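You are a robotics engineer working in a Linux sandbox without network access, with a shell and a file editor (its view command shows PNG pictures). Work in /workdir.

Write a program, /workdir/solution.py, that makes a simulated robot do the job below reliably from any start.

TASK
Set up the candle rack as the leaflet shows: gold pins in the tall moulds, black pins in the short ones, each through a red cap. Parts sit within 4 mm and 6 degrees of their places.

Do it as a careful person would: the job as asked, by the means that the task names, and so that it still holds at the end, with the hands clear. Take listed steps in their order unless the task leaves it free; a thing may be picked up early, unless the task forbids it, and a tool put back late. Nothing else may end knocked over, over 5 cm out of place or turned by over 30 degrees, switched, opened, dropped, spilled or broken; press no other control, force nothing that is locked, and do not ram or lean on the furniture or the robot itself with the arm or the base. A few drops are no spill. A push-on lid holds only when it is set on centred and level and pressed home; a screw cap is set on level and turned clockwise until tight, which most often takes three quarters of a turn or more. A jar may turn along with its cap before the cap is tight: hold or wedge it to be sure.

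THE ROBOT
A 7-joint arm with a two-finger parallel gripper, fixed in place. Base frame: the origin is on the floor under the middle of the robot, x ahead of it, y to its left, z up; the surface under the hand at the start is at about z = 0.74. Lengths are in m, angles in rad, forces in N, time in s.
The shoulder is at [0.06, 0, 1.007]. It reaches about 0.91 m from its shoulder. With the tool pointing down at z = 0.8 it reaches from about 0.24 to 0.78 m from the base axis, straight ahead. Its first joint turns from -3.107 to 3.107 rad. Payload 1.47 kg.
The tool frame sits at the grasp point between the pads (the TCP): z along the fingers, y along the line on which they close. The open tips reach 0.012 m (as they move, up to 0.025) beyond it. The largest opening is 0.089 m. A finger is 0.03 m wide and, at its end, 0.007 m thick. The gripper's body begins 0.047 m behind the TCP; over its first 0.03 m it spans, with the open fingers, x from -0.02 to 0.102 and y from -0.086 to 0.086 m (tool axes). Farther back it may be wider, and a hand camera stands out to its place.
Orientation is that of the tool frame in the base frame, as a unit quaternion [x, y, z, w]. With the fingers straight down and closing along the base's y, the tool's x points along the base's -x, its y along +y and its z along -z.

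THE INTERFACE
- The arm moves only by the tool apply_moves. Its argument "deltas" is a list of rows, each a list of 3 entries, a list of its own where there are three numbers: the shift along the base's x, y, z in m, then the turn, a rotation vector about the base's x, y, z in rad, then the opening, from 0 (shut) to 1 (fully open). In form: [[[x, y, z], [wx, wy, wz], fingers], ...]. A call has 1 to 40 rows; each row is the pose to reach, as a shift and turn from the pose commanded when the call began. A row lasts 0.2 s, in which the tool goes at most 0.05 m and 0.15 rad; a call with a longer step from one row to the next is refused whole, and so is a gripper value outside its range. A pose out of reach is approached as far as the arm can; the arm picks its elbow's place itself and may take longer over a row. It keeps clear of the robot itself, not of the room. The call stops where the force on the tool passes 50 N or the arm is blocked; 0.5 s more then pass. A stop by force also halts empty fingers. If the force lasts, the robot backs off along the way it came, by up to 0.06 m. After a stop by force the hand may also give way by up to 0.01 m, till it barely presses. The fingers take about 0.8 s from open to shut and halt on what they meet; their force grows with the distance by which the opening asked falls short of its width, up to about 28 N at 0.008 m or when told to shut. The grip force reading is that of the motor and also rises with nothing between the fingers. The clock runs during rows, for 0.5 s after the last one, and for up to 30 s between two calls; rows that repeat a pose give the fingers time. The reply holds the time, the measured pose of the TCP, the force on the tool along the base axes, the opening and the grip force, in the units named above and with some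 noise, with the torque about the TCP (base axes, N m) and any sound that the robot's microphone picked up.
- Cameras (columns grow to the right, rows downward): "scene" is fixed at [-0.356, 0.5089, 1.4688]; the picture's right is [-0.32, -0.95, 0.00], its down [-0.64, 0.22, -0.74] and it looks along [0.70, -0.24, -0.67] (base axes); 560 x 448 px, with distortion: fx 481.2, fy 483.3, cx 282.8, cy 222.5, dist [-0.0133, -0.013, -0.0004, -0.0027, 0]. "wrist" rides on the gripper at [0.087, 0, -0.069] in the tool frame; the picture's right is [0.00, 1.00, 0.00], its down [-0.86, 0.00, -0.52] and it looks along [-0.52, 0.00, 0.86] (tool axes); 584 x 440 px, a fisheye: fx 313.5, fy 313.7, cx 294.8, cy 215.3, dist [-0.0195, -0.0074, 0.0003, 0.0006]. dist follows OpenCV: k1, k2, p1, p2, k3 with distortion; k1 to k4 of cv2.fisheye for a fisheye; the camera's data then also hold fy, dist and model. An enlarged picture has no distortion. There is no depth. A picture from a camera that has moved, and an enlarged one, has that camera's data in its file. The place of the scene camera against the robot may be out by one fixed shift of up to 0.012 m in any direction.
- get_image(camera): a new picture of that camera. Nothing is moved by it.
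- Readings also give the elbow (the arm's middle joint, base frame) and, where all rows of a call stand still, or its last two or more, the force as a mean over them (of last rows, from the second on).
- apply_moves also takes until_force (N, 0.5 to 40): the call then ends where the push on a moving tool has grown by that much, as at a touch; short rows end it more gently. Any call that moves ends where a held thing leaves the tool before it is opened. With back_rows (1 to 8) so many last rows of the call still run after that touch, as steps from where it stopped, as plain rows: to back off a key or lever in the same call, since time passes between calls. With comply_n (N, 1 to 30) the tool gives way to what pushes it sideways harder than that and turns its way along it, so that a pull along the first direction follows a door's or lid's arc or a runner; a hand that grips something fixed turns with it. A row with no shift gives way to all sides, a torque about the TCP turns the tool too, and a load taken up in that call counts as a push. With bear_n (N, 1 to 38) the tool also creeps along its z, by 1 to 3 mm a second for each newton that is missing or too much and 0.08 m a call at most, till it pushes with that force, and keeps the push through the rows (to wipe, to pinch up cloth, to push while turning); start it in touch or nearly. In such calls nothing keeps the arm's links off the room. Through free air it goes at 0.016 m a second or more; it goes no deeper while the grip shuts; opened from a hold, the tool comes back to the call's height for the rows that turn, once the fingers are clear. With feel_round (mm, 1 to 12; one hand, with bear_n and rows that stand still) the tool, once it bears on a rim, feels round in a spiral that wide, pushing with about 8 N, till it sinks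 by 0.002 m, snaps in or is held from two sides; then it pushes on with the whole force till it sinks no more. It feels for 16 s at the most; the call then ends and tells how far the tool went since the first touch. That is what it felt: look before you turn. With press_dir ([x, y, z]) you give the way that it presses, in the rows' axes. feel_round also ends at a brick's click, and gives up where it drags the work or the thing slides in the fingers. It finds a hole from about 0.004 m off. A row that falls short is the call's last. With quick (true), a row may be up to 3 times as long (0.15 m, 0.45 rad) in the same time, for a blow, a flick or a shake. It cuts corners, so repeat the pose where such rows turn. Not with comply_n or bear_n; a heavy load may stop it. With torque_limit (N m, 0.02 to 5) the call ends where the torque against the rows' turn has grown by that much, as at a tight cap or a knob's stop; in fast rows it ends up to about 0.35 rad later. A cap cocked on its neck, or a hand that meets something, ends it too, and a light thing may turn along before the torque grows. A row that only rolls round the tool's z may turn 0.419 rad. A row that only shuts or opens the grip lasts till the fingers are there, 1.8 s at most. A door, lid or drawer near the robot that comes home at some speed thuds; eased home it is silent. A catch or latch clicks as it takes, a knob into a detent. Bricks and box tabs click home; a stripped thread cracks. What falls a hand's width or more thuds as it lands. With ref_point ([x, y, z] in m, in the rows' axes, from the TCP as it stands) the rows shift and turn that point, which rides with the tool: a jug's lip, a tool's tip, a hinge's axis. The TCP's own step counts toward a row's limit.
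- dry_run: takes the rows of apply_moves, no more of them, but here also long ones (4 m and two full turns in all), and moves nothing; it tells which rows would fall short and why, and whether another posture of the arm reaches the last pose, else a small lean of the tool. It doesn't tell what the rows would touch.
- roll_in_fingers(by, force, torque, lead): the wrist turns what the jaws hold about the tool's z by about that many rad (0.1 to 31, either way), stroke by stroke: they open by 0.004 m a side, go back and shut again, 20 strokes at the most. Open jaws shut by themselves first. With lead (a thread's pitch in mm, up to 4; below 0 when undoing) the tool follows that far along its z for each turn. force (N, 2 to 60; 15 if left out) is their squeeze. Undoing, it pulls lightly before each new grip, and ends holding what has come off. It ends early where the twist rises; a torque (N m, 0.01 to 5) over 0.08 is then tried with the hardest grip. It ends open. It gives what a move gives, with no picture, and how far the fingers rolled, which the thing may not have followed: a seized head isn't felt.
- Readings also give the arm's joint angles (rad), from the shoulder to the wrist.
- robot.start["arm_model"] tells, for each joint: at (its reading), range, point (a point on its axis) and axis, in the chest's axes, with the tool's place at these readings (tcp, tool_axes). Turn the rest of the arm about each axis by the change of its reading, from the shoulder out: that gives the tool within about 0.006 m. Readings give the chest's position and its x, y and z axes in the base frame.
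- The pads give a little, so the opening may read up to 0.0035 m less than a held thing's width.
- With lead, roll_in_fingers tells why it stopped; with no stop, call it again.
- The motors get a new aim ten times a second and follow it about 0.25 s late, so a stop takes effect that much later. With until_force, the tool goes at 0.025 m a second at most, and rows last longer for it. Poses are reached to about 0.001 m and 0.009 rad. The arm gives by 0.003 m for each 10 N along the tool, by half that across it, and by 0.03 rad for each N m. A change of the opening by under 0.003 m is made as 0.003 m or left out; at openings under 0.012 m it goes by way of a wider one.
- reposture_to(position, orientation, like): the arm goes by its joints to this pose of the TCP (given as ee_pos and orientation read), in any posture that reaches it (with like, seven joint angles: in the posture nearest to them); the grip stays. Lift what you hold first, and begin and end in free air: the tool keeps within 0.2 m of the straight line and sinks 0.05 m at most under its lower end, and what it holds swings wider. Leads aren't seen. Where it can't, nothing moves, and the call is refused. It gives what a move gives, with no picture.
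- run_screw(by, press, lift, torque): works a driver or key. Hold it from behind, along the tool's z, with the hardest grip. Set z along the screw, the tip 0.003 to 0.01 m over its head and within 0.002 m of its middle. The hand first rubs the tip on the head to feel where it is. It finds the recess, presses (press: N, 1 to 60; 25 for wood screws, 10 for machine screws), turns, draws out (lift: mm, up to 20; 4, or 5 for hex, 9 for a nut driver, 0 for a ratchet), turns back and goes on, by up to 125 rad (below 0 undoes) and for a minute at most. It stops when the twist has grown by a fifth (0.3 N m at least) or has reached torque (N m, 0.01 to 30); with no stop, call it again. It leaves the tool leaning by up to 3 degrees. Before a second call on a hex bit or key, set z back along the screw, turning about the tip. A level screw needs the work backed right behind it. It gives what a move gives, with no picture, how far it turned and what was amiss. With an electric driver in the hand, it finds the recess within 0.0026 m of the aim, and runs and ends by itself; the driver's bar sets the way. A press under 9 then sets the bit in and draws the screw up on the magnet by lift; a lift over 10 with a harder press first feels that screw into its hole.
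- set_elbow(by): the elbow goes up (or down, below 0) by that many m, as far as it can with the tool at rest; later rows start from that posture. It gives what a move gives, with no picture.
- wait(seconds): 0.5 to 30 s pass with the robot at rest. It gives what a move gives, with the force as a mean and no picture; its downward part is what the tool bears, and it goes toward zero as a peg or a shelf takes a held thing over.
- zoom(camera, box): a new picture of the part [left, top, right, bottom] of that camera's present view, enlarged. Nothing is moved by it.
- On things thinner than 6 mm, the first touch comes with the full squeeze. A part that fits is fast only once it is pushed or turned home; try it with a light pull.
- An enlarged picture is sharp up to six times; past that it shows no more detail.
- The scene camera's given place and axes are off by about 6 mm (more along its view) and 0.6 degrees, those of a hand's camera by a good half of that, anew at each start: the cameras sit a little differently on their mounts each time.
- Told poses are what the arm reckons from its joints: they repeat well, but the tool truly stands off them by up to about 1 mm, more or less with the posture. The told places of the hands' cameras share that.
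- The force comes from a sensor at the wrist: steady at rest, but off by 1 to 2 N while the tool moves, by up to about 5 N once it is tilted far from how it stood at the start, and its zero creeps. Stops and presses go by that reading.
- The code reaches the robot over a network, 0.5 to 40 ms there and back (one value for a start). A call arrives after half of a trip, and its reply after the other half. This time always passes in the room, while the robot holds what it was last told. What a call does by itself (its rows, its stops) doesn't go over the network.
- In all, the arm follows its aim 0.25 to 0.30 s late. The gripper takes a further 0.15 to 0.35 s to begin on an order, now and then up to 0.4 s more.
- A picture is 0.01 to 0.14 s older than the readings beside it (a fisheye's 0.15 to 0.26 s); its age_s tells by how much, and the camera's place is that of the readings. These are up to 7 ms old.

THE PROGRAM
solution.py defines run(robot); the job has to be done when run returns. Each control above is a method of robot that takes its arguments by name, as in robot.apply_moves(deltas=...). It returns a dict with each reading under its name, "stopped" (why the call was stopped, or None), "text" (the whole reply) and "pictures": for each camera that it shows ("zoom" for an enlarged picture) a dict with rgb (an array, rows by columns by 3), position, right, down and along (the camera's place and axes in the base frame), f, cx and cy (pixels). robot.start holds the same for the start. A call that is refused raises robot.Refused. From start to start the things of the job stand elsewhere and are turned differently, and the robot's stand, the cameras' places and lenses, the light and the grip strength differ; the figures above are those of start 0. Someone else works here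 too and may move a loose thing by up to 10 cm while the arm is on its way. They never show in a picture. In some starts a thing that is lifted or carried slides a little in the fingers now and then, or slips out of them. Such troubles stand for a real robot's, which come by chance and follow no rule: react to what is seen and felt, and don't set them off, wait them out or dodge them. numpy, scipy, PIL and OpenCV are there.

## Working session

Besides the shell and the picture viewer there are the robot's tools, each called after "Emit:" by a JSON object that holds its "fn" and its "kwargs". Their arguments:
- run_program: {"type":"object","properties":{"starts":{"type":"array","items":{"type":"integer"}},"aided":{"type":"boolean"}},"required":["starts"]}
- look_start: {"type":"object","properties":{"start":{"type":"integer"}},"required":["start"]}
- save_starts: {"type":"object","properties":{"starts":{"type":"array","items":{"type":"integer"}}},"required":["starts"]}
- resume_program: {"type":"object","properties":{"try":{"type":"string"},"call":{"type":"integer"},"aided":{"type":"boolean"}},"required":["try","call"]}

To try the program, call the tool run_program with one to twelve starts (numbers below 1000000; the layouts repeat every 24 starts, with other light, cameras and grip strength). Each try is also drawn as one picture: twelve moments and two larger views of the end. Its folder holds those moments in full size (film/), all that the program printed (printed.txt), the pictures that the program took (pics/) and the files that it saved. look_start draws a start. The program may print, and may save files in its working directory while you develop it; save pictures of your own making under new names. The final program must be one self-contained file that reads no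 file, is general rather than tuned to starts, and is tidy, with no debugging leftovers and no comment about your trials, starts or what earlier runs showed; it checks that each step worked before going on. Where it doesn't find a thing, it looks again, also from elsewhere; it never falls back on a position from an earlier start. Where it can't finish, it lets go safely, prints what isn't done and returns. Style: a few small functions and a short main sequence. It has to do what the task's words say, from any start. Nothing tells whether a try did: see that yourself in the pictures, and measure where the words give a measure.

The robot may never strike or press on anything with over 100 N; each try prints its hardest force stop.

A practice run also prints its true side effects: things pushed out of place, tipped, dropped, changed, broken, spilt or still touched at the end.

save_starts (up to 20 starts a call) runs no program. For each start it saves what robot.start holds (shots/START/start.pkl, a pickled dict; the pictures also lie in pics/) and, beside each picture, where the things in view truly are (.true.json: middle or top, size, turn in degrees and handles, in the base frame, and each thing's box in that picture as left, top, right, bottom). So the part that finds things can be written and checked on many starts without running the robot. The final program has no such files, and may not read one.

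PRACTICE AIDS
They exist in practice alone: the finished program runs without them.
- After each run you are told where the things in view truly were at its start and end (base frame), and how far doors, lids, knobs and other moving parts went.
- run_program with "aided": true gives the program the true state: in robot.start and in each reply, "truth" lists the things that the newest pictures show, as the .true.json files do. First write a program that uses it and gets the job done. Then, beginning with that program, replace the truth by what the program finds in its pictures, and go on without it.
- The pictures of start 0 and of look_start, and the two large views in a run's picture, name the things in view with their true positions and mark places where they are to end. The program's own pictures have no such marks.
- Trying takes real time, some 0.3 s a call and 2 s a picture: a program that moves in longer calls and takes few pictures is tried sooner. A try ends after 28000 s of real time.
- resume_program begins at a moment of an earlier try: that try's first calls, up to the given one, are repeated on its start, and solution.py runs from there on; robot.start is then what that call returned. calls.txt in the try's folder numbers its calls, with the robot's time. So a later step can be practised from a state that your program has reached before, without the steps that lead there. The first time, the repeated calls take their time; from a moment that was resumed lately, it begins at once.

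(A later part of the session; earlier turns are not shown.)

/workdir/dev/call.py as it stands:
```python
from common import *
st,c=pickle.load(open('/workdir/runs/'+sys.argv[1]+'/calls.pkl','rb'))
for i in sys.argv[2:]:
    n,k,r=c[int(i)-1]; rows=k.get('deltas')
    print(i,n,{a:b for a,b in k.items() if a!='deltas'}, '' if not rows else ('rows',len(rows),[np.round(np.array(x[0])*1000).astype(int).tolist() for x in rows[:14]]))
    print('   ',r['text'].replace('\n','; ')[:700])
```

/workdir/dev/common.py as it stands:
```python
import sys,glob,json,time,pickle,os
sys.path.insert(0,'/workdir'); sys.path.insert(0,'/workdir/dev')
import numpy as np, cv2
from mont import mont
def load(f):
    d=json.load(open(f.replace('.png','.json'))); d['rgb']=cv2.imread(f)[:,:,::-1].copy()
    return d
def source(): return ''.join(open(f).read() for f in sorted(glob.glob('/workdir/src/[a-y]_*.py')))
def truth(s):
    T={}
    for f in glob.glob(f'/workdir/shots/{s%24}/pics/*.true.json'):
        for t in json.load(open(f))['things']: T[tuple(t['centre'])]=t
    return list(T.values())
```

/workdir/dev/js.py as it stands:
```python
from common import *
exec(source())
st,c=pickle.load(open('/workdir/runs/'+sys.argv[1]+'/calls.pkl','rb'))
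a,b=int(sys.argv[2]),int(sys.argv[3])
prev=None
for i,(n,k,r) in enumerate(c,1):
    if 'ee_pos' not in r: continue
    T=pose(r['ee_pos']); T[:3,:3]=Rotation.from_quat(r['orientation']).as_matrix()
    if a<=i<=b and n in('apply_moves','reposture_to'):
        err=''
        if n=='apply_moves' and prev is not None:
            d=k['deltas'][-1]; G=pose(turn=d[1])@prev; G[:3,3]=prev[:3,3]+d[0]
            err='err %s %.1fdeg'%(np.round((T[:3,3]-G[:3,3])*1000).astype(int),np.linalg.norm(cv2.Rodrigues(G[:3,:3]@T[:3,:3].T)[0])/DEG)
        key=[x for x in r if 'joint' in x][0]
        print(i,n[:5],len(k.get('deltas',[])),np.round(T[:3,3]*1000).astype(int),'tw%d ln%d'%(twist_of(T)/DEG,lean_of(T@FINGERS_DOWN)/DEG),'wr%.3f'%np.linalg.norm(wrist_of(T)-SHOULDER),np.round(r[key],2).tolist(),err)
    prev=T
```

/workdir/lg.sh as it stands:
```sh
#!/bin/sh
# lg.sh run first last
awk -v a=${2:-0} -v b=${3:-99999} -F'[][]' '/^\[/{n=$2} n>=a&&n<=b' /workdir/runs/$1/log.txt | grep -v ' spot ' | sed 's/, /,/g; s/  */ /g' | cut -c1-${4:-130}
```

Emit:
{"fn": "run_program", "kwargs": {"starts": [1,4,2,6,9,31]}}

```text
start 1: the program ran to its end; ended at 2613 s after 837 calls; force stops 0; side effects: wax mould on the floor; wax mould on the floor; wax mould is still touched; wax mould was dropped, not set down; wax mould was dropped, not set down; wax mould was dropped, not set down; picture: runs/017_start1/film.png
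truly, at the start (base frame, m): candle rack middle [0.579, 0.32, 0.775], turned 140.0 degrees; hole plate middle [0.379, 0.171, 0.758], turned -44.0 degrees; tall candle mould middle [0.407, 0.458, 0.795], turned -113.0 degrees; long wick pin middle [0.506, 0.028, 0.805], turned 79.0 degrees; centring cap middle [0.042, 0.48, 0.746], turned -72.0 degrees; tall candle mould middle [0.397, 0.62, 0.795], turned -113.0 degrees; long wick pin middle [0.738, 0.015, 0.805], turned -103.0 degrees; centring cap middle [0.191, 0.418, 0.746], turned 125.0 degrees; tall candle mould middle [0.186, 0.574, 0.795], turned 98.0 degrees; long wick pin middle [0.757, 0.084, 0.805], turned 144.0 degrees; centring cap middle [0.134, 0.357, 0.746], turned -39.0 degrees; short candle mould middle [0.458, 0.54, 0.776], turned 29.0 degrees; short wick pin middle [0.516, 0.197, 0.786], turned -108.0 degrees; centring cap middle [0.63, -0.042, 0.746], turned -43.0 degrees; short candle mould middle [0.245, 0.632, 0.776], turned 83.0 degrees; short wick pin middle [0.817, -0.068, 0.786], turned 129.0 degrees
truly, at the end (base frame, m): candle rack middle [0.579, 0.32, 0.775], turned 140.0 degrees; hole plate middle [0.578, 0.32, 0.799], turned -41.0 degrees; long wick pin middle [0.506, 0.028, 0.805], turned 79.0 degrees; centring cap middle [0.048, 0.493, 0.746], turned -71.0 degrees; long wick pin middle [0.738, 0.015, 0.805], turned -103.0 degrees; centring cap middle [0.191, 0.418, 0.746], turned 125.0 degrees; tall candle mould middle [0.181, 0.566, 0.795], turned 34.0 degrees; long wick pin middle [0.757, 0.084, 0.805], turned 144.0 degrees; centring cap middle [0.134, 0.356, 0.746], turned -39.0 degrees; short candle mould middle [0.555, 0.291, 0.801], turned 3.0 degrees; short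 wick pin middle [0.516, 0.197, 0.786], turned -108.0 degrees; centring cap middle [0.63, -0.042, 0.746], turned -43.0 degrees; short candle mould middle [0.499, 0.339, 0.801], turned 44.0 degrees; short wick pin middle [0.817, -0.068, 0.786], turned 129.0 degrees; centring cap middle [0.704, -0.174, 0.746], turned 48.0 degrees; short candle mould middle [0.144, 0.161, 0.762], turned 129.0 degrees
15 said; last ['[835] Stopped: a short mould could not be put in. Not in place: 1 x short mould, 3 x gold pin, 3 x black pin, 6 x cap'] calls 837 real 2451

start 4: the program ran to its end; ended at 2561 s after 875 calls; force stops 0; side effects: none; picture: runs/017_start4/film.png
truly, at the start (base frame, m): candle rack middle [0.56, 0.045, 0.775], turned -93.0 degrees; hole plate middle [0.379, 0.075, 0.758], turned -92.0 degrees; tall candle mould middle [0.67, 0.271, 0.795], turned 25.0 degrees; long wick pin middle [0.687, -0.349, 0.805], turned 34.0 degrees; centring cap middle [0.362, 0.282, 0.746], turned 139.0 degrees; tall candle mould middle [0.694, 0.154, 0.795], turned 105.0 degrees; long wick pin middle [0.5, -0.234, 0.805], turned -55.0 degrees; centring cap middle [0.463, 0.249, 0.746], turned -179.0 degrees; tall candle mould middle [0.344, 0.526, 0.795], turned 142.0 degrees; long wick pin middle [0.331, -0.111, 0.805], turned -65.0 degrees; centring cap middle [0.374, 0.386, 0.746], turned 75.0 degrees; short candle mould middle [0.584, 0.256, 0.776], turned 136.0 degrees; short wick pin middle [0.704, -0.195, 0.786], turned 158.0 degrees; centring cap middle [0.326, -0.199, 0.746], turned 4.0 degrees; short candle mould middle [0.525, 0.436, 0.776], turned 154.0 degrees; short wick pin middle [0.6, -0.17, 0.786], turned -165.0 degrees
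truly, at the end (base frame, m): candle rack middle [0.56, 0.045, 0.775], turned -93.0 degrees; hole plate middle [0.561, 0.046, 0.799], turned -93.0 degrees; tall candle mould middle [0.598, 0.044, 0.82], turned 37.0 degrees; long wick pin middle [0.595, -0.03, 0.834], turned 61.0 degrees; centring cap middle [0.595, -0.03, 0.872], turned 151.0 degrees; tall candle mould middle [0.603, 0.118, 0.82], turned 102.0 degrees; long wick pin middle [0.599, 0.044, 0.834], turned -14.0 degrees; centring cap middle [0.526, 0.048, 0.834], turned 163.0 degrees; tall candle mould middle [0.595, -0.03, 0.82], turned 69.0 degrees; long wick pin middle [0.604, 0.118, 0.834], turned -39.0 degrees; centring cap middle [0.521, -0.026, 0.834], turned -22.0 degrees; short candle mould middle [0.521, -0.026, 0.801], turned -100.0 degrees; short wick pin middle [0.525, 0.048, 0.815], turned -175.0 degrees; centring cap middle [0.603, 0.118, 0.872], turned 75.0 degrees; short candle mould middle [0.529, 0.122, 0.801], turned 121.0 degrees; short wick pin middle [0.522, -0.026, 0.815], turned -21.0 degrees
12 said; last ['[829] pretend doubt'] calls 875 real 1466

start 2: the program ran to its end; ended at 2278 s after 781 calls; force stops 0; side effects: none; picture: runs/017_start2/film.png
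truly, at the start (base frame, m): candle rack middle [0.502, 0.353, 0.775], turned -46.0 degrees; hole plate middle [0.358, 0.231, 0.758], turned -52.0 degrees; tall candle mould middle [0.322, 0.664, 0.795], turned 7.0 degrees; long wick pin middle [0.623, 0.149, 0.805], turned 66.0 degrees; centring cap middle [0.206, 0.452, 0.746], turned -54.0 degrees; tall candle mould middle [0.345, 0.467, 0.795], turned -55.0 degrees; long wick pin middle [0.799, 0.159, 0.805], turned -21.0 degrees; centring cap middle [0.089, 0.669, 0.746], turned 58.0 degrees; tall candle mould middle [0.251, 0.389, 0.795], turned 150.0 degrees; long wick pin middle [0.824, 0.252, 0.805], turned -36.0 degrees; centring cap middle [0.137, 0.519, 0.746], turned 61.0 degrees; short candle mould middle [0.204, 0.577, 0.776], turned 124.0 degrees; short wick pin middle [0.594, 0.42, 0.786], turned -72.0 degrees; centring cap middle [0.803, 0.036, 0.746], turned 116.0 degrees; short candle mould middle [0.202, 0.694, 0.776], turned -163.0 degrees; short wick pin middle [0.727, 0.252, 0.786], turned 89.0 degrees
truly, at the end (base frame, m): candle rack middle [0.502, 0.353, 0.775], turned -46.0 degrees; hole plate middle [0.502, 0.353, 0.799], turned -46.0 degrees; tall candle mould middle [0.581, 0.326, 0.82], turned 95.0 degrees; long wick pin middle [0.582, 0.326, 0.834], turned -87.0 degrees; centring cap middle [0.529, 0.378, 0.872], turned -140.0 degrees; tall candle mould middle [0.529, 0.379, 0.82], turned -116.0 degrees; long wick pin middle [0.477, 0.432, 0.834], turned 8.0 degrees; centring cap middle [0.475, 0.329, 0.834], turned -33.0 degrees; tall candle mould middle [0.477, 0.432, 0.82], turned 134.0 degrees; long wick pin middle [0.53, 0.379, 0.834], turned -7.0 degrees; centring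 cap middle [0.581, 0.326, 0.872], turned -29.0 degrees; short candle mould middle [0.425, 0.381, 0.801], turned 93.0 degrees; short wick pin middle [0.476, 0.328, 0.815], turned -74.0 degrees; centring cap middle [0.528, 0.274, 0.834], turned -155.0 degrees; short candle mould middle [0.528, 0.274, 0.801], turned 151.0 degrees; short wick pin middle [0.528, 0.274, 0.815], turned 111.0 degrees
9 said; last ['[755] pretend doubt'] calls 781 real 1347

start 6: the program ran to its end; ended at 898 s after 316 calls; force stops 0; side effects: wax mould is still touched; picture: runs/017_start6/film.png
truly, at the start (base frame, m): candle rack middle [0.51, 0.018, 0.775], turned -90.0 degrees; hole plate middle [0.311, 0.005, 0.758], turned -90.0 degrees; tall candle mould middle [0.641, 0.146, 0.795], turned 80.0 degrees; long wick pin middle [0.559, -0.164, 0.805], turned 159.0 degrees; centring cap middle [0.454, 0.506, 0.746], turned 173.0 degrees; tall candle mould middle [0.464, 0.342, 0.795], turned -114.0 degrees; long wick pin middle [0.631, -0.064, 0.805], turned -72.0 degrees; centring cap middle [0.404, 0.208, 0.746], turned -86.0 degrees; tall candle mould middle [0.539, 0.46, 0.795], turned 11.0 degrees; long wick pin middle [0.4, -0.406, 0.805], turned 171.0 degrees; centring cap middle [0.312, 0.187, 0.746], turned -175.0 degrees; short candle mould middle [0.325, 0.283, 0.776], turned 69.0 degrees; short wick pin middle [0.522, -0.349, 0.786], turned -129.0 degrees; centring cap middle [0.398, -0.314, 0.746], turned -176.0 degrees; short candle mould middle [0.555, 0.359, 0.776], turned 76.0 degrees; short wick pin middle [0.337, -0.208, 0.786], turned 124.0 degrees
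truly, at the end (base frame, m): candle rack middle [0.51, 0.018, 0.775], turned -90.0 degrees; hole plate middle [0.51, 0.018, 0.799], turned 90.0 degrees; tall candle mould middle [0.547, 0.018, 0.82], turned 107.0 degrees; long wick pin middle [0.559, -0.164, 0.805], turned 159.0 degrees; centring cap middle [0.454, 0.506, 0.746], turned 173.0 degrees; tall candle mould middle [0.547, 0.092, 0.82], turned -144.0 degrees; long wick pin middle [0.631, -0.064, 0.805], turned -72.0 degrees; centring cap middle [0.404, 0.208, 0.746], turned -86.0 degrees; tall candle mould middle [0.547, -0.057, 0.82], turned -79.0 degrees; centring cap middle [0.312, 0.187, 0.746], turned -175.0 degrees; short candle mould middle [0.392, 0.371, 1.098], turned -138.0 degrees; short wick pin middle [0.522, -0.349, 0.786], turned -129.0 degrees; short candle mould middle [0.555, 0.37, 0.762], turned 90.0 degrees; short wick pin middle [0.337, -0.208, 0.786], turned 124.0 degrees; centring cap middle [0.71, -0.237, 0.746], turned -54.0 degrees; short candle mould middle [0.474, 0.092, 0.801], turned 112.0 degrees
13 said; last ['[306] Stopped: a short mould could not be put in. Not in place: 2 x short mould, 3 x gold pin, 3 x black pin, 6 x cap'] calls 307 real 485

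start 9: the program ran to its end; ended at 455 s after 168 calls; force stops 0; side effects: wax mould is still touched; picture: runs/017_start9/film.png
truly, at the start (base frame, m): candle rack middle [0.456, -0.139, 0.775], turned -92.0 degrees; hole plate middle [0.279, -0.086, 0.758], turned -94.0 degrees; tall candle mould middle [0.606, 0.134, 0.795], turned 118.0 degrees; long wick pin middle [0.214, -0.378, 0.805], turned 16.0 degrees; centring cap middle [0.386, 0.117, 0.746], turned 160.0 degrees; tall candle mould middle [0.474, 0.165, 0.795], turned 46.0 degrees; long wick pin middle [0.435, -0.546, 0.805], turned 5.0 degrees; centring cap middle [0.361, 0.343, 0.746], turned -174.0 degrees; tall candle mould middle [0.526, 0.247, 0.795], turned -27.0 degrees; long wick pin middle [0.43, -0.377, 0.805], turned 3.0 degrees; centring cap middle [0.257, 0.23, 0.746], turned 39.0 degrees; short candle mould middle [0.224, 0.347, 0.776], turned -65.0 degrees; short wick pin middle [0.448, -0.432, 0.786], turned -96.0 degrees; centring cap middle [0.323, -0.322, 0.746], turned -141.0 degrees; short candle mould middle [0.501, 0.077, 0.776], turned 55.0 degrees; short wick pin middle [0.26, -0.62, 0.786], turned 164.0 degrees
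truly, at the end (base frame, m): candle rack middle [0.456, -0.139, 0.775], turned -92.0 degrees; hole plate middle [0.456, -0.14, 0.799], turned -92.0 degrees; tall candle mould middle [0.493, -0.142, 0.82], turned 55.0 degrees; long wick pin middle [0.214, -0.378, 0.805], turned 16.0 degrees; centring cap middle [0.386, 0.117, 0.746], turned 160.0 degrees; tall candle mould middle [0.496, -0.067, 0.82], turned 29.0 degrees; long wick pin middle [0.435, -0.546, 0.805], turned 5.0 degrees; centring cap middle [0.361, 0.343, 0.746], turned -174.0 degrees; tall candle mould middle [0.465, 0.188, 1.132], turned -46.0 degrees; long wick pin middle [0.43, -0.377, 0.805], turned 3.0 degrees; centring cap middle [0.257, 0.23, 0.746], turned 39.0 degrees; short candle mould middle [0.224, 0.347, 0.776], turned -65.0 degrees; short wick pin middle [0.448, -0.432, 0.786], turned -96.0 degrees; centring cap middle [0.323, -0.322, 0.746], turned -141.0 degrees; short candle mould middle [0.501, 0.077, 0.776], turned 55.0 degrees; short wick pin middle [0.26, -0.62, 0.786], turned 164.0 degrees
12 said; last ['[157] Stopped: a tall mould could not be put in. Not in place: 1 x tall mould, 3 x short mould, 3 x gold pin, 3 x black pin'] calls 158 real 261

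start 31: the program ran to its end; ended at 2297 s after 801 calls; force stops 0; side effects: none; picture: runs/017_start31/film.png
truly, at the start (base frame, m): candle rack middle [0.581, 0.012, 0.775], turned 88.0 degrees; hole plate middle [0.381, -0.04, 0.758], turned -90.0 degrees; tall candle mould middle [0.497, 0.187, 0.795], turned -74.0 degrees; long wick pin middle [0.588, -0.447, 0.805], turned -19.0 degrees; centring cap middle [0.402, 0.237, 0.746], turned -122.0 degrees; tall candle mould middle [0.401, 0.146, 0.795], turned -167.0 degrees; long wick pin middle [0.411, -0.227, 0.805], turned -37.0 degrees; centring cap middle [0.541, 0.266, 0.746], turned 101.0 degrees; tall candle mould middle [0.613, 0.199, 0.795], turned -13.0 degrees; long wick pin middle [0.701, -0.155, 0.805], turned -28.0 degrees; centring cap middle [0.414, 0.34, 0.746], turned 175.0 degrees; short candle mould middle [0.608, 0.347, 0.776], turned 33.0 degrees; short wick pin middle [0.405, -0.526, 0.786], turned -133.0 degrees; centring cap middle [0.304, -0.236, 0.746], turned 129.0 degrees; short candle mould middle [0.515, 0.376, 0.776], turned 33.0 degrees; short wick pin middle [0.4, -0.308, 0.786], turned 55.0 degrees
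truly, at the end (base frame, m): candle rack middle [0.581, 0.012, 0.775], turned 88.0 degrees; hole plate middle [0.582, 0.012, 0.799], turned 88.0 degrees; tall candle mould middle [0.619, 0.01, 0.82], turned -60.0 degrees; long wick pin middle [0.617, -0.064, 0.834], turned -42.0 degrees; centring cap middle [0.619, 0.011, 0.872], turned -94.0 degrees; tall candle mould middle [0.621, 0.084, 0.82], turned 175.0 degrees; long wick pin middle [0.622, 0.083, 0.834], turned 7.0 degrees; centring cap middle [0.543, -0.06, 0.834], turned 21.0 degrees; tall candle mould middle [0.616, -0.064, 0.82], turned -75.0 degrees; long wick pin middle [0.62, 0.01, 0.834], turned -15.0 degrees; centring cap middle [0.616, -0.064, 0.872], turned 68.0 degrees; short candle mould middle [0.546, 0.013, 0.801], turned 1.0 degrees; short wick pin middle [0.543, -0.06, 0.815], turned 6.0 degrees; centring cap middle [0.622, 0.083, 0.872], turned -144.0 degrees; short candle mould middle [0.549, 0.088, 0.801], turned 1.0 degrees; short wick pin middle [0.546, 0.013, 0.815], turned 94.0 degrees
8 said; last ['[716] dropped cap'] calls 801 real 1313
```

```bash
cd /workdir; for s in 1 6 9; do echo "== $s"; grep -E "PRINT|held.* to |surveyed; missing \['|ABSENT|ROOM" runs/017_start$s/log.txt | sed 's/PRINT //; s/, /,/g' | cut -c1-110 | awk '{k=$0; sub(/^\[[0-9]+\] */,"",k); if(k!=p) print; p=k}' | head -30; done; echo; grep -h -B1 ABSENT runs/017_*/log.txt | grep is_seated | sed 's/, /,/g' | cut -c1-70
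```

```text
== 1
[45] pretend doubt
[112] the short mould is not where it was
[148] ABSENT False
[149] dropped short mould
[233] the short mould does not go in
[482] the arm fell short of its aim
[518]  held twist -126 lean 48 w 0.0435 to [161.0,571.0] posture 0 twist 54 lean -42
[537] the short mould is not where it was
[681]  held twist -4 lean 54 w 0.0435 to [215.0,578.0] posture 1 twist -57 lean -34
[693]  held twist -61 lean 48 w 0.0435 to [181.0,567.0] posture 0 twist 56 lean -41
[709] the short mould is not where it was
[835] Stopped: a short mould could not be put in. Not in place: 1 x short mould,3 x gold pin,3 x black pin,6 x
== 6
[50] ABSENT False
[51] dropped plate
[126] pretend doubt
[170] ABSENT False
[171] dropped short mould
[234] ABSENT False
[235] dropped short mould
[280]  held twist -13 lean -27 w 0.0439 to [395.0,372.0] posture 0 twist -3 lean 59
[298]  held twist -3 lean 54 w 0.0439 to [383.0,406.0] posture 1 twist 56 lean -35
[299] it found no way there; nothing moved
[306] Stopped: a short mould could not be put in. Not in place: 2 x short mould,3 x gold pin,3 x black pin,6 x
== 9
[80] ABSENT False
[81] dropped tall mould
[129] pretend doubt
[148]  held twist 20 lean 46 w 0.044 to [506.0,227.0] posture 0 twist 3 lean -41
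[149] it found no way there; nothing moved
[157] Stopped: a tall mould could not be put in. Not in place: 1 x tall mould,3 x short mould,3 x gold pin,3 x

[148]  fit is_seated short mould q0.08 d [-0.3,-0.3,0.4] [0.0,0.0,0.0]
[50]  fit is_seated plate q0.14 d [0.3,-1.5,0.6] [0.0,0.0,-0.1] at [50
[152]  fit is_seated tall mould q0.09 d [-0.1,-0.8,-0.8] [0.0,0.0,0.0]
[332]  fit is_seated gold pin q0.20 d [0.4,-0.3,1.1] [0.0,0.0,0.0] at 
[453]  fit is_seated gold pin q0.17 d [-0.9,-0.0,0.9] [0.0,0.0,0.0] at
[581]  fit is_seated black pin q0.18 d [-1.3,-0.5,0.3] [0.0,0.0,0.0] a
[661]  fit is_seated cap q0.22 d [0.7,0.1,-0.6] [0.0,0.0,0.0] at [529.
[175]  fit is_seated short mould q0.09 d [-0.2,-0.1,-0.1] [0.0,0.0,0.0
[301]  fit is_seated gold pin q0.21 d [-1.4,0.5,0.6] [0.0,0.0,0.0] at 
[391]  fit is_seated black pin q0.13 d [0.3,-0.0,0.3] [0.0,0.0,0.0] at
[456]  fit is_seated black pin q0.11 d [0.2,0.8,-0.3] [0.0,0.0,0.0] at
[589]  fit is_seated black pin q0.10 d [0.2,0.3,-0.4] [0.0,0.0,0.0] at
[715]  fit is_seated cap q0.25 d [0.4,0.1,0.2] [0.0,0.0,0.0] at [546.7
[65]  fit is_seated tall mould q0.05 d [0.3,-0.5,-0.1] [0.0,0.0,0.0] a
[177]  fit is_seated tall mould q0.05 d [0.5,-0.7,0.7] [0.0,0.0,0.0] a
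[260]  fit is_seated short mould q0.08 d [0.3,-0.3,-0.2] [0.0,0.0,0.0]
[393]  fit is_seated short mould q0.11 d [0.2,-0.0,0.2] [0.0,0.0,0.0] 
[525]  fit is_seated black pin q0.24 d [-1.4,0.2,0.1] [0.0,0.0,0.0] at
[581]  fit is_seated black pin q0.16 d [-0.3,-0.9,0.1] [0.0,0.0,0.0] a
[711]  fit is_seated black pin q0.14 d [-1.4,-0.1,0.0] [0.0,0.0,0.0] a
[50]  fit is_seated plate q0.15 d [-0.1,-1.7,-1.5] [0.0,0.0,0.0] at [5
[170]  fit is_seated short mould q0.07 d [-0.6,-0.0,-0.4] [0.0,0.0,0.0
[234]  fit is_seated short mould q0.09 d [0.1,-0.2,-0.3] [0.0,0.0,0.0]
[80]  fit is_seated tall mould q0.08 d [0.6,-1.0,-0.5] [0.0,0.0,0.0] a
```

```bash
cd /workdir; ./lg.sh 017_start1 50 235 125 | grep -v -E "set_elbow|bring|measure_grip|strays|follow_rack" | cut -c1-125 | head -70
```

```text
[55] fit is_seated plate q0.92 d [-0.7,-0.7,1.5] [0.0,0.0,0.2] at [578.0,318.5,799.0]
[55] PICK tall mould at [407.4,456.2,794.6] r 0.573
[59] fit L_eye_part tall mould q0.85 m88 d [0.4,1.4,-0.4] [0.0,0.0,0.0] at [406.4,457.2,794.3] rival tall mould m70
[61] lower 35.3 free moved [0.5,-0.3,-34.6] F [0.0,0.0,0.0] w 0.0575
[62] held twist 7 lean 0 w 0.0435 
[65] fit eye_seat plate q0.79 d [-1.1,0.0,1.5] [0.0,0.0,0.3] at [578.2,319.3,799.1]
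[67] lower 46.1 hit moved [0.3,-0.1,-42.3] F [0.2,0.1,0.2] w 0.0435
[70] fit is_seated tall mould q0.94 d [0.6,-0.0,-0.4] [0.0,0.0,0.0] at [545.9,395.6,819.2]
[70] PICK tall mould at [186.4,574.3,794.6] r 0.588
[74] fit L_eye_part tall mould q0.87 m92 d [-0.2,0.4,-0.2] [0.0,0.0,0.0] at [186.0,574.2,794.4] rival tall mould m69
[76] lower 35.7 free moved [-0.5,0.4,-35.6] F [-0.1,0.2,0.1] w 0.058
[77] held twist -2 lean 0 w 0.044 
[81] fit eye_seat plate q0.75 d [0.4,0.0,0.1] [0.0,0.0,0.0] at [578.5,319.1,799.2]
[84] lower 45.5 hit moved [0.5,-0.5,-41.5] F [0.1,-0.1,0.3] w 0.044
[87] fit is_seated tall mould q0.91 d [1.1,-0.2,-0.2] [0.0,0.0,0.0] at [603.5,347.3,819.5]
[87] PICK tall mould at [395.5,619.2,794.6] r 0.704
[91] fit L_eye_part tall mould q0.84 m87 d [-2.7,-1.0,-0.5] [0.0,0.0,0.0] at [396.1,619.4,794.1] rival tall mould m70
[93] lower 36.2 free moved [-0.3,0.2,-36.1] F [0.0,-0.1,0.0] w 0.0584
[94] held twist -1 lean 7 w 0.0435 
[98] fit eye_seat plate q0.70 d [0.0,-0.1,-0.1] [0.0,0.0,-0.1] at [578.5,319.0,799.1]
[105] lower 45.9 hit moved [0.9,0.5,-42.6] F [0.1,0.3,0.6] w 0.0435
[108] fit is_seated tall mould q0.94 d [1.4,-0.2,-0.5] [0.0,0.0,0.0] at [660.3,299.5,819.1]
[108] PICK short mould at [294.1,401.5,775.6] r 0.465
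[112] fit L_eye_part short mould q0.05 m-38 d [0.7,0.3,-0.0] [0.0,0.0,0.0] at [305.5,407.1,775.6] axis [0.0,0.0,-1.0] rival s
[112] PRINT the short mould is not where it was
[114] SURVEY
[131] surveyed; missing [] []
[131] PICK short mould at [265.2,310.5,775.6] r 0.372
[135] fit L_eye_part short mould q0.85 m81 d [-0.0,-0.0,-0.2] [0.0,0.0,0.0] at [265.2,310.5,775.4] rival short mould m61
[137] lower 32.3 free moved [-0.2,-0.2,-32.1] F [0.0,0.3,0.3] w 0.0575
[138] held twist 3 lean 0 w 0.044 
[140] DROP short mould at [262.4,304.1,912.2] axis [0.11,0.18,0.98] tilt -12
[148] fit is_seated short mould q0.08 d [-0.3,-0.3,0.4] [0.0,0.0,0.0] at [497.5,338.2,800.0]
[148] ABSENT False
[149] PRINT dropped short mould
[151] SURVEY
[177] reposture_to [3.04,-0.6,-2.0,1.32,-0.53,1.55,-1.68] -> [0.54,-0.26,0.1,1.93,0.03,1.47,-0.02]
[181] fit L_identify short mould q0.86 m167 d [0.3,0.0,-0.3] [-0.4,-0.4,0.0] at [545.7,395.2,838.3] rival short mould m-18
[181] surveyed; missing [] []
[181] PICK short mould at [545.7,395.2,838.3] r 0.626
[185] fit L_eye_part short mould q0.86 m78 d [-3.3,1.4,0.3] [0.0,0.0,0.0] at [546.3,395.5,838.5] rival short mould m53
[187] lower 31.6 free moved [0.2,0.4,-31.4] F [0.3,0.3,-0.3] w 0.058
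[188] held twist -39 lean 0 w 0.044 
[191] fit eye_seat plate q0.80 d [0.1,0.5,0.7] [0.0,0.0,0.0] at [578.7,319.3,798.8]
[195] lower 45.2 hit moved [-0.5,0.0,-2.8] F [-0.2,0.3,0.0] w 0.044
[199] lower 45.7 hit moved [0.4,0.0,-3.3] F [0.2,0.5,-0.1] w 0.044
[203] lower 45.3 hit moved [0.2,0.1,-3.0] F [0.1,0.4,0.1] w 0.044
[209] lower 45.4 hit moved [-0.1,0.0,-3.0] F [0.3,0.3,0.0] w 0.044
[213] fit eye_seat plate q0.80 d [-0.2,-0.1,-0.3] [0.0,0.0,-0.0] at [578.5,319.3,798.5]
[215] lower 45.5 hit moved [0.0,0.2,-2.8] F [0.1,0.2,0.1] w 0.044
[219] lower 45.2 hit moved [-0.0,0.1,-2.6] F [0.1,0.1,0.1] w 0.044
[227] lower 45.5 hit moved [-0.4,-0.3,-2.8] F [0.2,0.4,0.0] w 0.044
[232] lower 44.8 hit moved [-0.1,-0.8,-1.5] F [0.7,1.1,0.5] w 0.044
[233] PRINT the short mould does not go in
```

View /workdir/runs/017_start1/film.png

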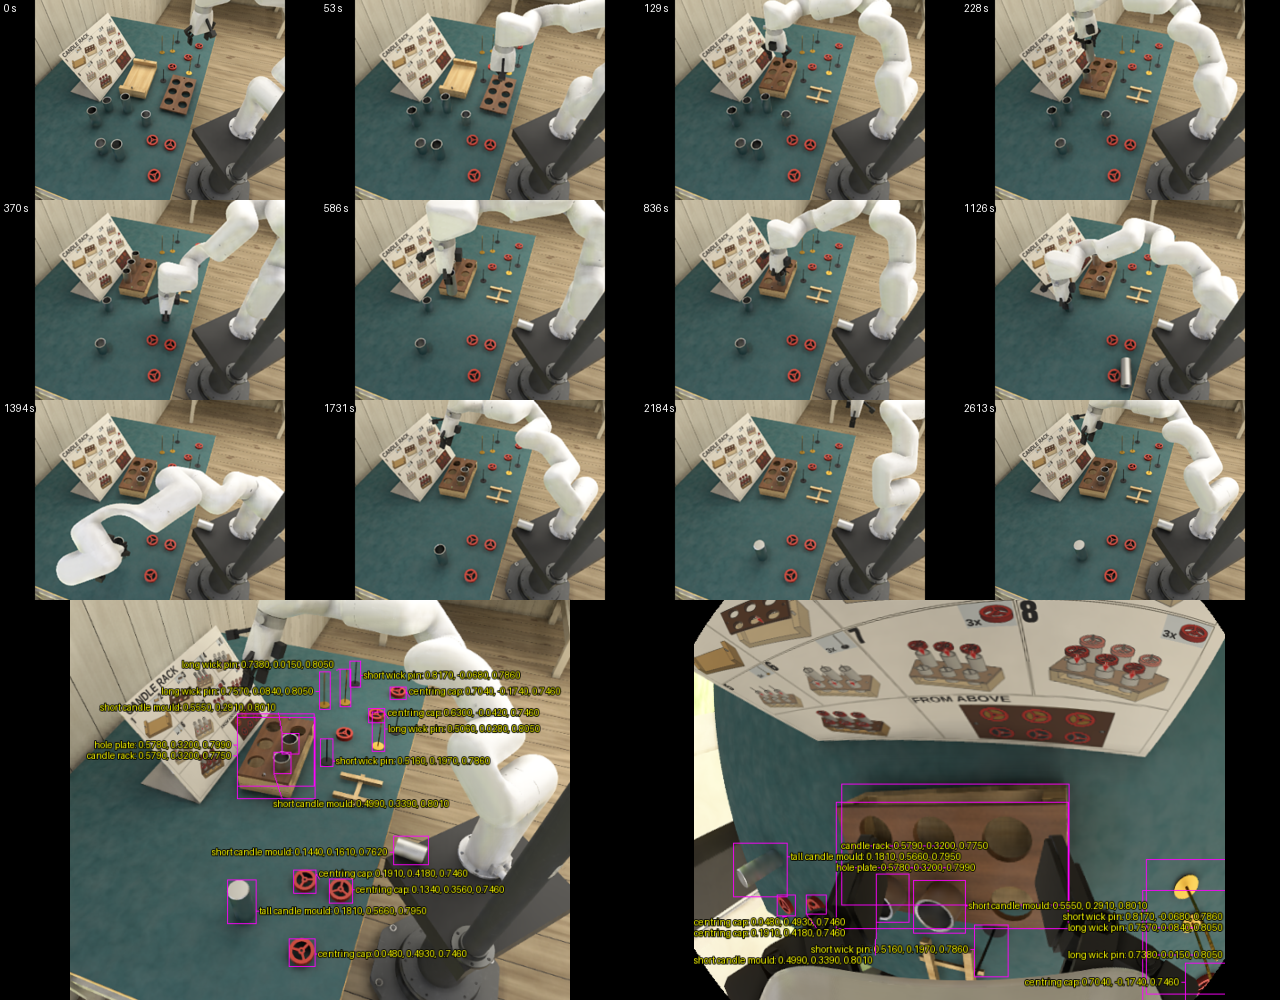

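```bash
cd /workdir/dev; python3 js.py 017_start9 138 152 | cut -c1-130; python3 js.py 017_start6 283 302 | cut -c1-130; python3 call.py 017_start9 149 | cut -c1-900; grep -h reposture ../runs/01[67]*/log.txt | grep -v '^\[2\]' | cut -c1-120
```

```text
139 apply 40 [ 465  132 1015] tw4 ln40 wr0.253 [0.8, -0.66, -0.57, 2.72, -0.68, 0.35, 0.38] err [-1  0  0] 0.2deg
140 apply 19 [451 173 924] tw21 ln46 wr0.212 [1.25, -0.51, -1.16, 2.86, -0.64, -0.14, -0.13] err [ 0 -1  0] 0.4deg
143 apply 9 [451 174 829] tw21 ln46 wr0.213 [2.09, -0.51, -1.93, 2.89, -0.18, -0.56, -0.64] err [1 0 0] 0.1deg
146 apply 5 [450 174 813] tw20 ln46 wr0.216 [2.41, -0.43, -2.31, 2.86, -0.4, -0.66, -0.42] err [0 0 0] 0.2deg
147 apply 39 [451 175 770] tw20 ln46 wr0.233 [2.57, -0.64, -2.45, 2.81, -0.28, -0.79, -0.61] err [0 0 0] 0.0deg
148 apply 5 [451 175 770] tw20 ln46 wr0.232 [2.57, -0.64, -2.44, 2.81, -0.28, -0.79, -0.61] err [0 0 0] 0.2deg
149 apply 32 [ 450  175 1050] tw20 ln46 wr0.264 [1.94, 0.55, -2.2, 2.33, -1.79, -1.12, 1.48] err [0 0 0] 0.4deg
150 apply 4 [ 450  175 1060] tw20 ln46 wr0.270 [1.96, 0.54, -2.22, 2.3, -1.81, -1.12, 1.51] err [0 0 0] 0.2deg
151 apply 4 [ 451  175 1070] tw20 ln46 wr0.278 [1.95, 0.55, -2.23, 2.26, -1.83, -1.15, 1.54] err [1 0 0] 0.2deg
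152 apply 4 [ 450  175 1080] tw20 ln46 wr0.284 [1.94, 0.56, -2.24, 2.23, -1.84, -1.17, 1.57] err [-1  0  0] 0.0deg
284 apply 39 [380 358 787] tw-2 ln59 wr0.279 [-1.77, -0.78, 2.66, 2.66, 0.02, -1.25, 0.39] err [ 0  0 12] 0.2deg
285 apply 3 [380 358 787] tw-2 ln59 wr0.279 [-1.77, -0.78, 2.66, 2.66, 0.02, -1.25, 0.39] err [0 0 0] 0.0deg
286 apply 11 [381 358 871] tw-2 ln59 wr0.242 [-1.67, -0.38, 2.52, 2.79, -0.02, -1.0, 0.25] err [0 0 0] 0.0deg
287 apply 21 [ 380  358 1050] tw-2 ln59 wr0.251 [-1.61, 0.36, 2.8, 2.59, 1.25, -0.45, -1.11] err [-1  0  0] 0.2deg
288 repos 0 [ 326  298 1101] tw0 ln0 wr0.470 [0.75, -0.26, 0.08, 1.93, 0.02, 1.47, -0.02] 
289 apply 20 [395 371 924] tw-3 ln0 wr0.456 [0.73, 0.15, 0.11, 1.99, -0.02, 1.01, 0.07] err [ 1  0 -1] 0.3deg
291 apply 8 [394 371 854] tw-2 ln0 wr0.434 [0.73, 0.24, 0.12, 2.08, -0.04, 0.82, 0.08] err [0 0 0] 0.2deg
293 apply 23 [385 363 857] tw-3 ln55 wr0.252 [-1.38, -0.5, 2.17, 2.75, -0.22, -0.9, 0.52] err [0 0 0] 0.2deg
296 apply 5 [385 364 841] tw-3 ln55 wr0.257 [-1.74, -0.43, 2.59, 2.74, -0.05, -0.93, 0.28] err [0 1 1] 0.2deg
297 apply 39 [385 363 808] tw-3 ln55 wr0.270 [-1.77, -0.59, 2.62, 2.7, -0.05, -1.03, 0.34] err [ 0  0 -1] 0.1deg
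298 apply 5 [385 363 808] tw-3 ln54 wr0.269 [-1.76, -0.59, 2.62, 2.7, -0.05, -1.03, 0.34] err [0 0 0] 0.4deg
299 apply 28 [ 385  363 1050] tw-3 ln54 wr0.272 [-1.5, 0.31, 2.69, 2.38, 1.76, -0.44, -1.64] err [0 0 0] 0.1deg
300 apply 4 [ 385  364 1060] tw-3 ln54 wr0.277 [-1.39, 0.33, 2.6, 2.34, 1.82, -0.48, -1.72] err [0 1 0] 0.0deg
301 apply 4 [ 385  364 1070] tw-3 ln54 wr0.281 [-1.35, 0.34, 2.57, 2.3, 1.88, -0.51, -1.8] err [ 0 -1  0] 0.0deg
302 apply 4 [ 384  364 1080] tw-3 ln54 wr0.286 [-1.32, 0.36, 2.54, 2.26, 1.93, -0.54, -1.87] err [-1  0  0] 0.0deg
149 apply_moves {} ('rows', 32, [[0, 0, 1], [0, 0, 3], [0, 0, 7], [0, 0, 12], [0, 0, 19], [0, 0, 27], [0, 0, 36], [0, 0, 46], [0, 0, 58], [0, 0, 70], [0, 0, 83], [0, 0, 97], [0, 0, 111], [0, 0, 126]])
    t: 442.3; ee_pos: [0.4502, 0.175, 1.0497]; orientation: [0.851, 0.346, 0.367, -0.147]; force: [0.0, -0.2, -1.3]; mean force: [-0.09, -0.22, -1.41]; wrist_torque: [0.01, 0.03, 0.01]; width: 0.044; finger_force: 27.0; joint angles: [1.944, 0.545, -2.204, 2.325, -1.787, -1.115, 1.475]; elbow: [0.0539, 0.1319, 1.2739]; joints allow a turn about the tool's z of: [1.571, -4.712]; chest position: [-0.0, -0.0001, 1.0071]; chest axes: [[1.0, 0.0, 0.0], [0.0, 1.0, 0.0], [0.0, 0.0, 1.0]]
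[567]  reposture_to [0.6, 0.66, 0.39, 1.1, 0.45, 1.7, 1.2] -> [1.05, -0.26, 0.04, 1.93, 0.01, 1.47, -0.01]
[177]  reposture_to [3.04, -0.6, -2.0, 1.32, -0.53, 1.55, -1.68] -> [0.54, -0.26, 0.1, 1.93, 0.03, 1.47, -0.02]
[236]  reposture_to [0.72, 0.14, 0.32, 1.66, -0.05, 1.34, -0.0] -> [0.97, -0.26, 0.03, 1.93, 0.01, 1.47, -0.01]
[336]  reposture_to [0.63, 0.16, 0.42, 1.66, -0.07, 1.35, 0.02] -> [0.97, -0.26, 0.03, 1.93, 0.01, 1.47, -0.01]
[481]  reposture_to [1.17, 0.25, -0.23, 1.54, 0.06, 1.32, -0.1] -> [0.94, -0.26, 0.03, 1.93, 0.01, 1.47, -0.01]
[523]  reposture_to [1.57, 0.74, 0.17, 0.86, -0.62, 2.11, -0.8] -> [1.32, -0.26, 0.08, 1.93, 0.02, 1.47, -0.02]
[697]  reposture_to [1.51, 0.77, 0.25, 0.82, -0.68, 2.11, -0.82] -> [1.25, -0.26, 0.1, 1.93, 0.03, 1.47, -0.03]
[361]  reposture_to [3.06, -0.88, -2.08, 0.77, -0.76, 1.77, -1.74] -> [0.42, -0.26, -0.08, 1.93, -0.02, 1.47, 0.01]
[330]  reposture_to [2.09, -0.33, -2.53, 1.44, -0.19, 1.43, -1.86] -> [-0.66, -0.26, 0.08, 1.93, 0.02, 1.47, -0.02]
[219]  reposture_to [1.68, -0.62, -0.75, 2.57, -0.98, 0.32, 0.65] -> [0.96, -0.26, 0.02, 1.93, 0.0, 1.47, 0.0]
[421]  reposture_to [3.06, -0.76, -1.57, 1.32, -0.77, 1.74, -1.46] -> [0.76, -0.26, 0.08, 1.93, 0.02, 1.47, -0.02]
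[610]  reposture_to [2.53, -0.54, -2.46, 1.18, -0.32, 1.53, -1.82] -> [-0.28, -0.26, 0.1, 1.93, 0.03, 1.47, -0.03]
[288]  reposture_to [-1.61, 0.36, 2.8, 2.59, 1.25, -0.45, -1.11] -> [0.75, -0.26, 0.08, 1.93, 0.02, 1.47, -0.02]
```

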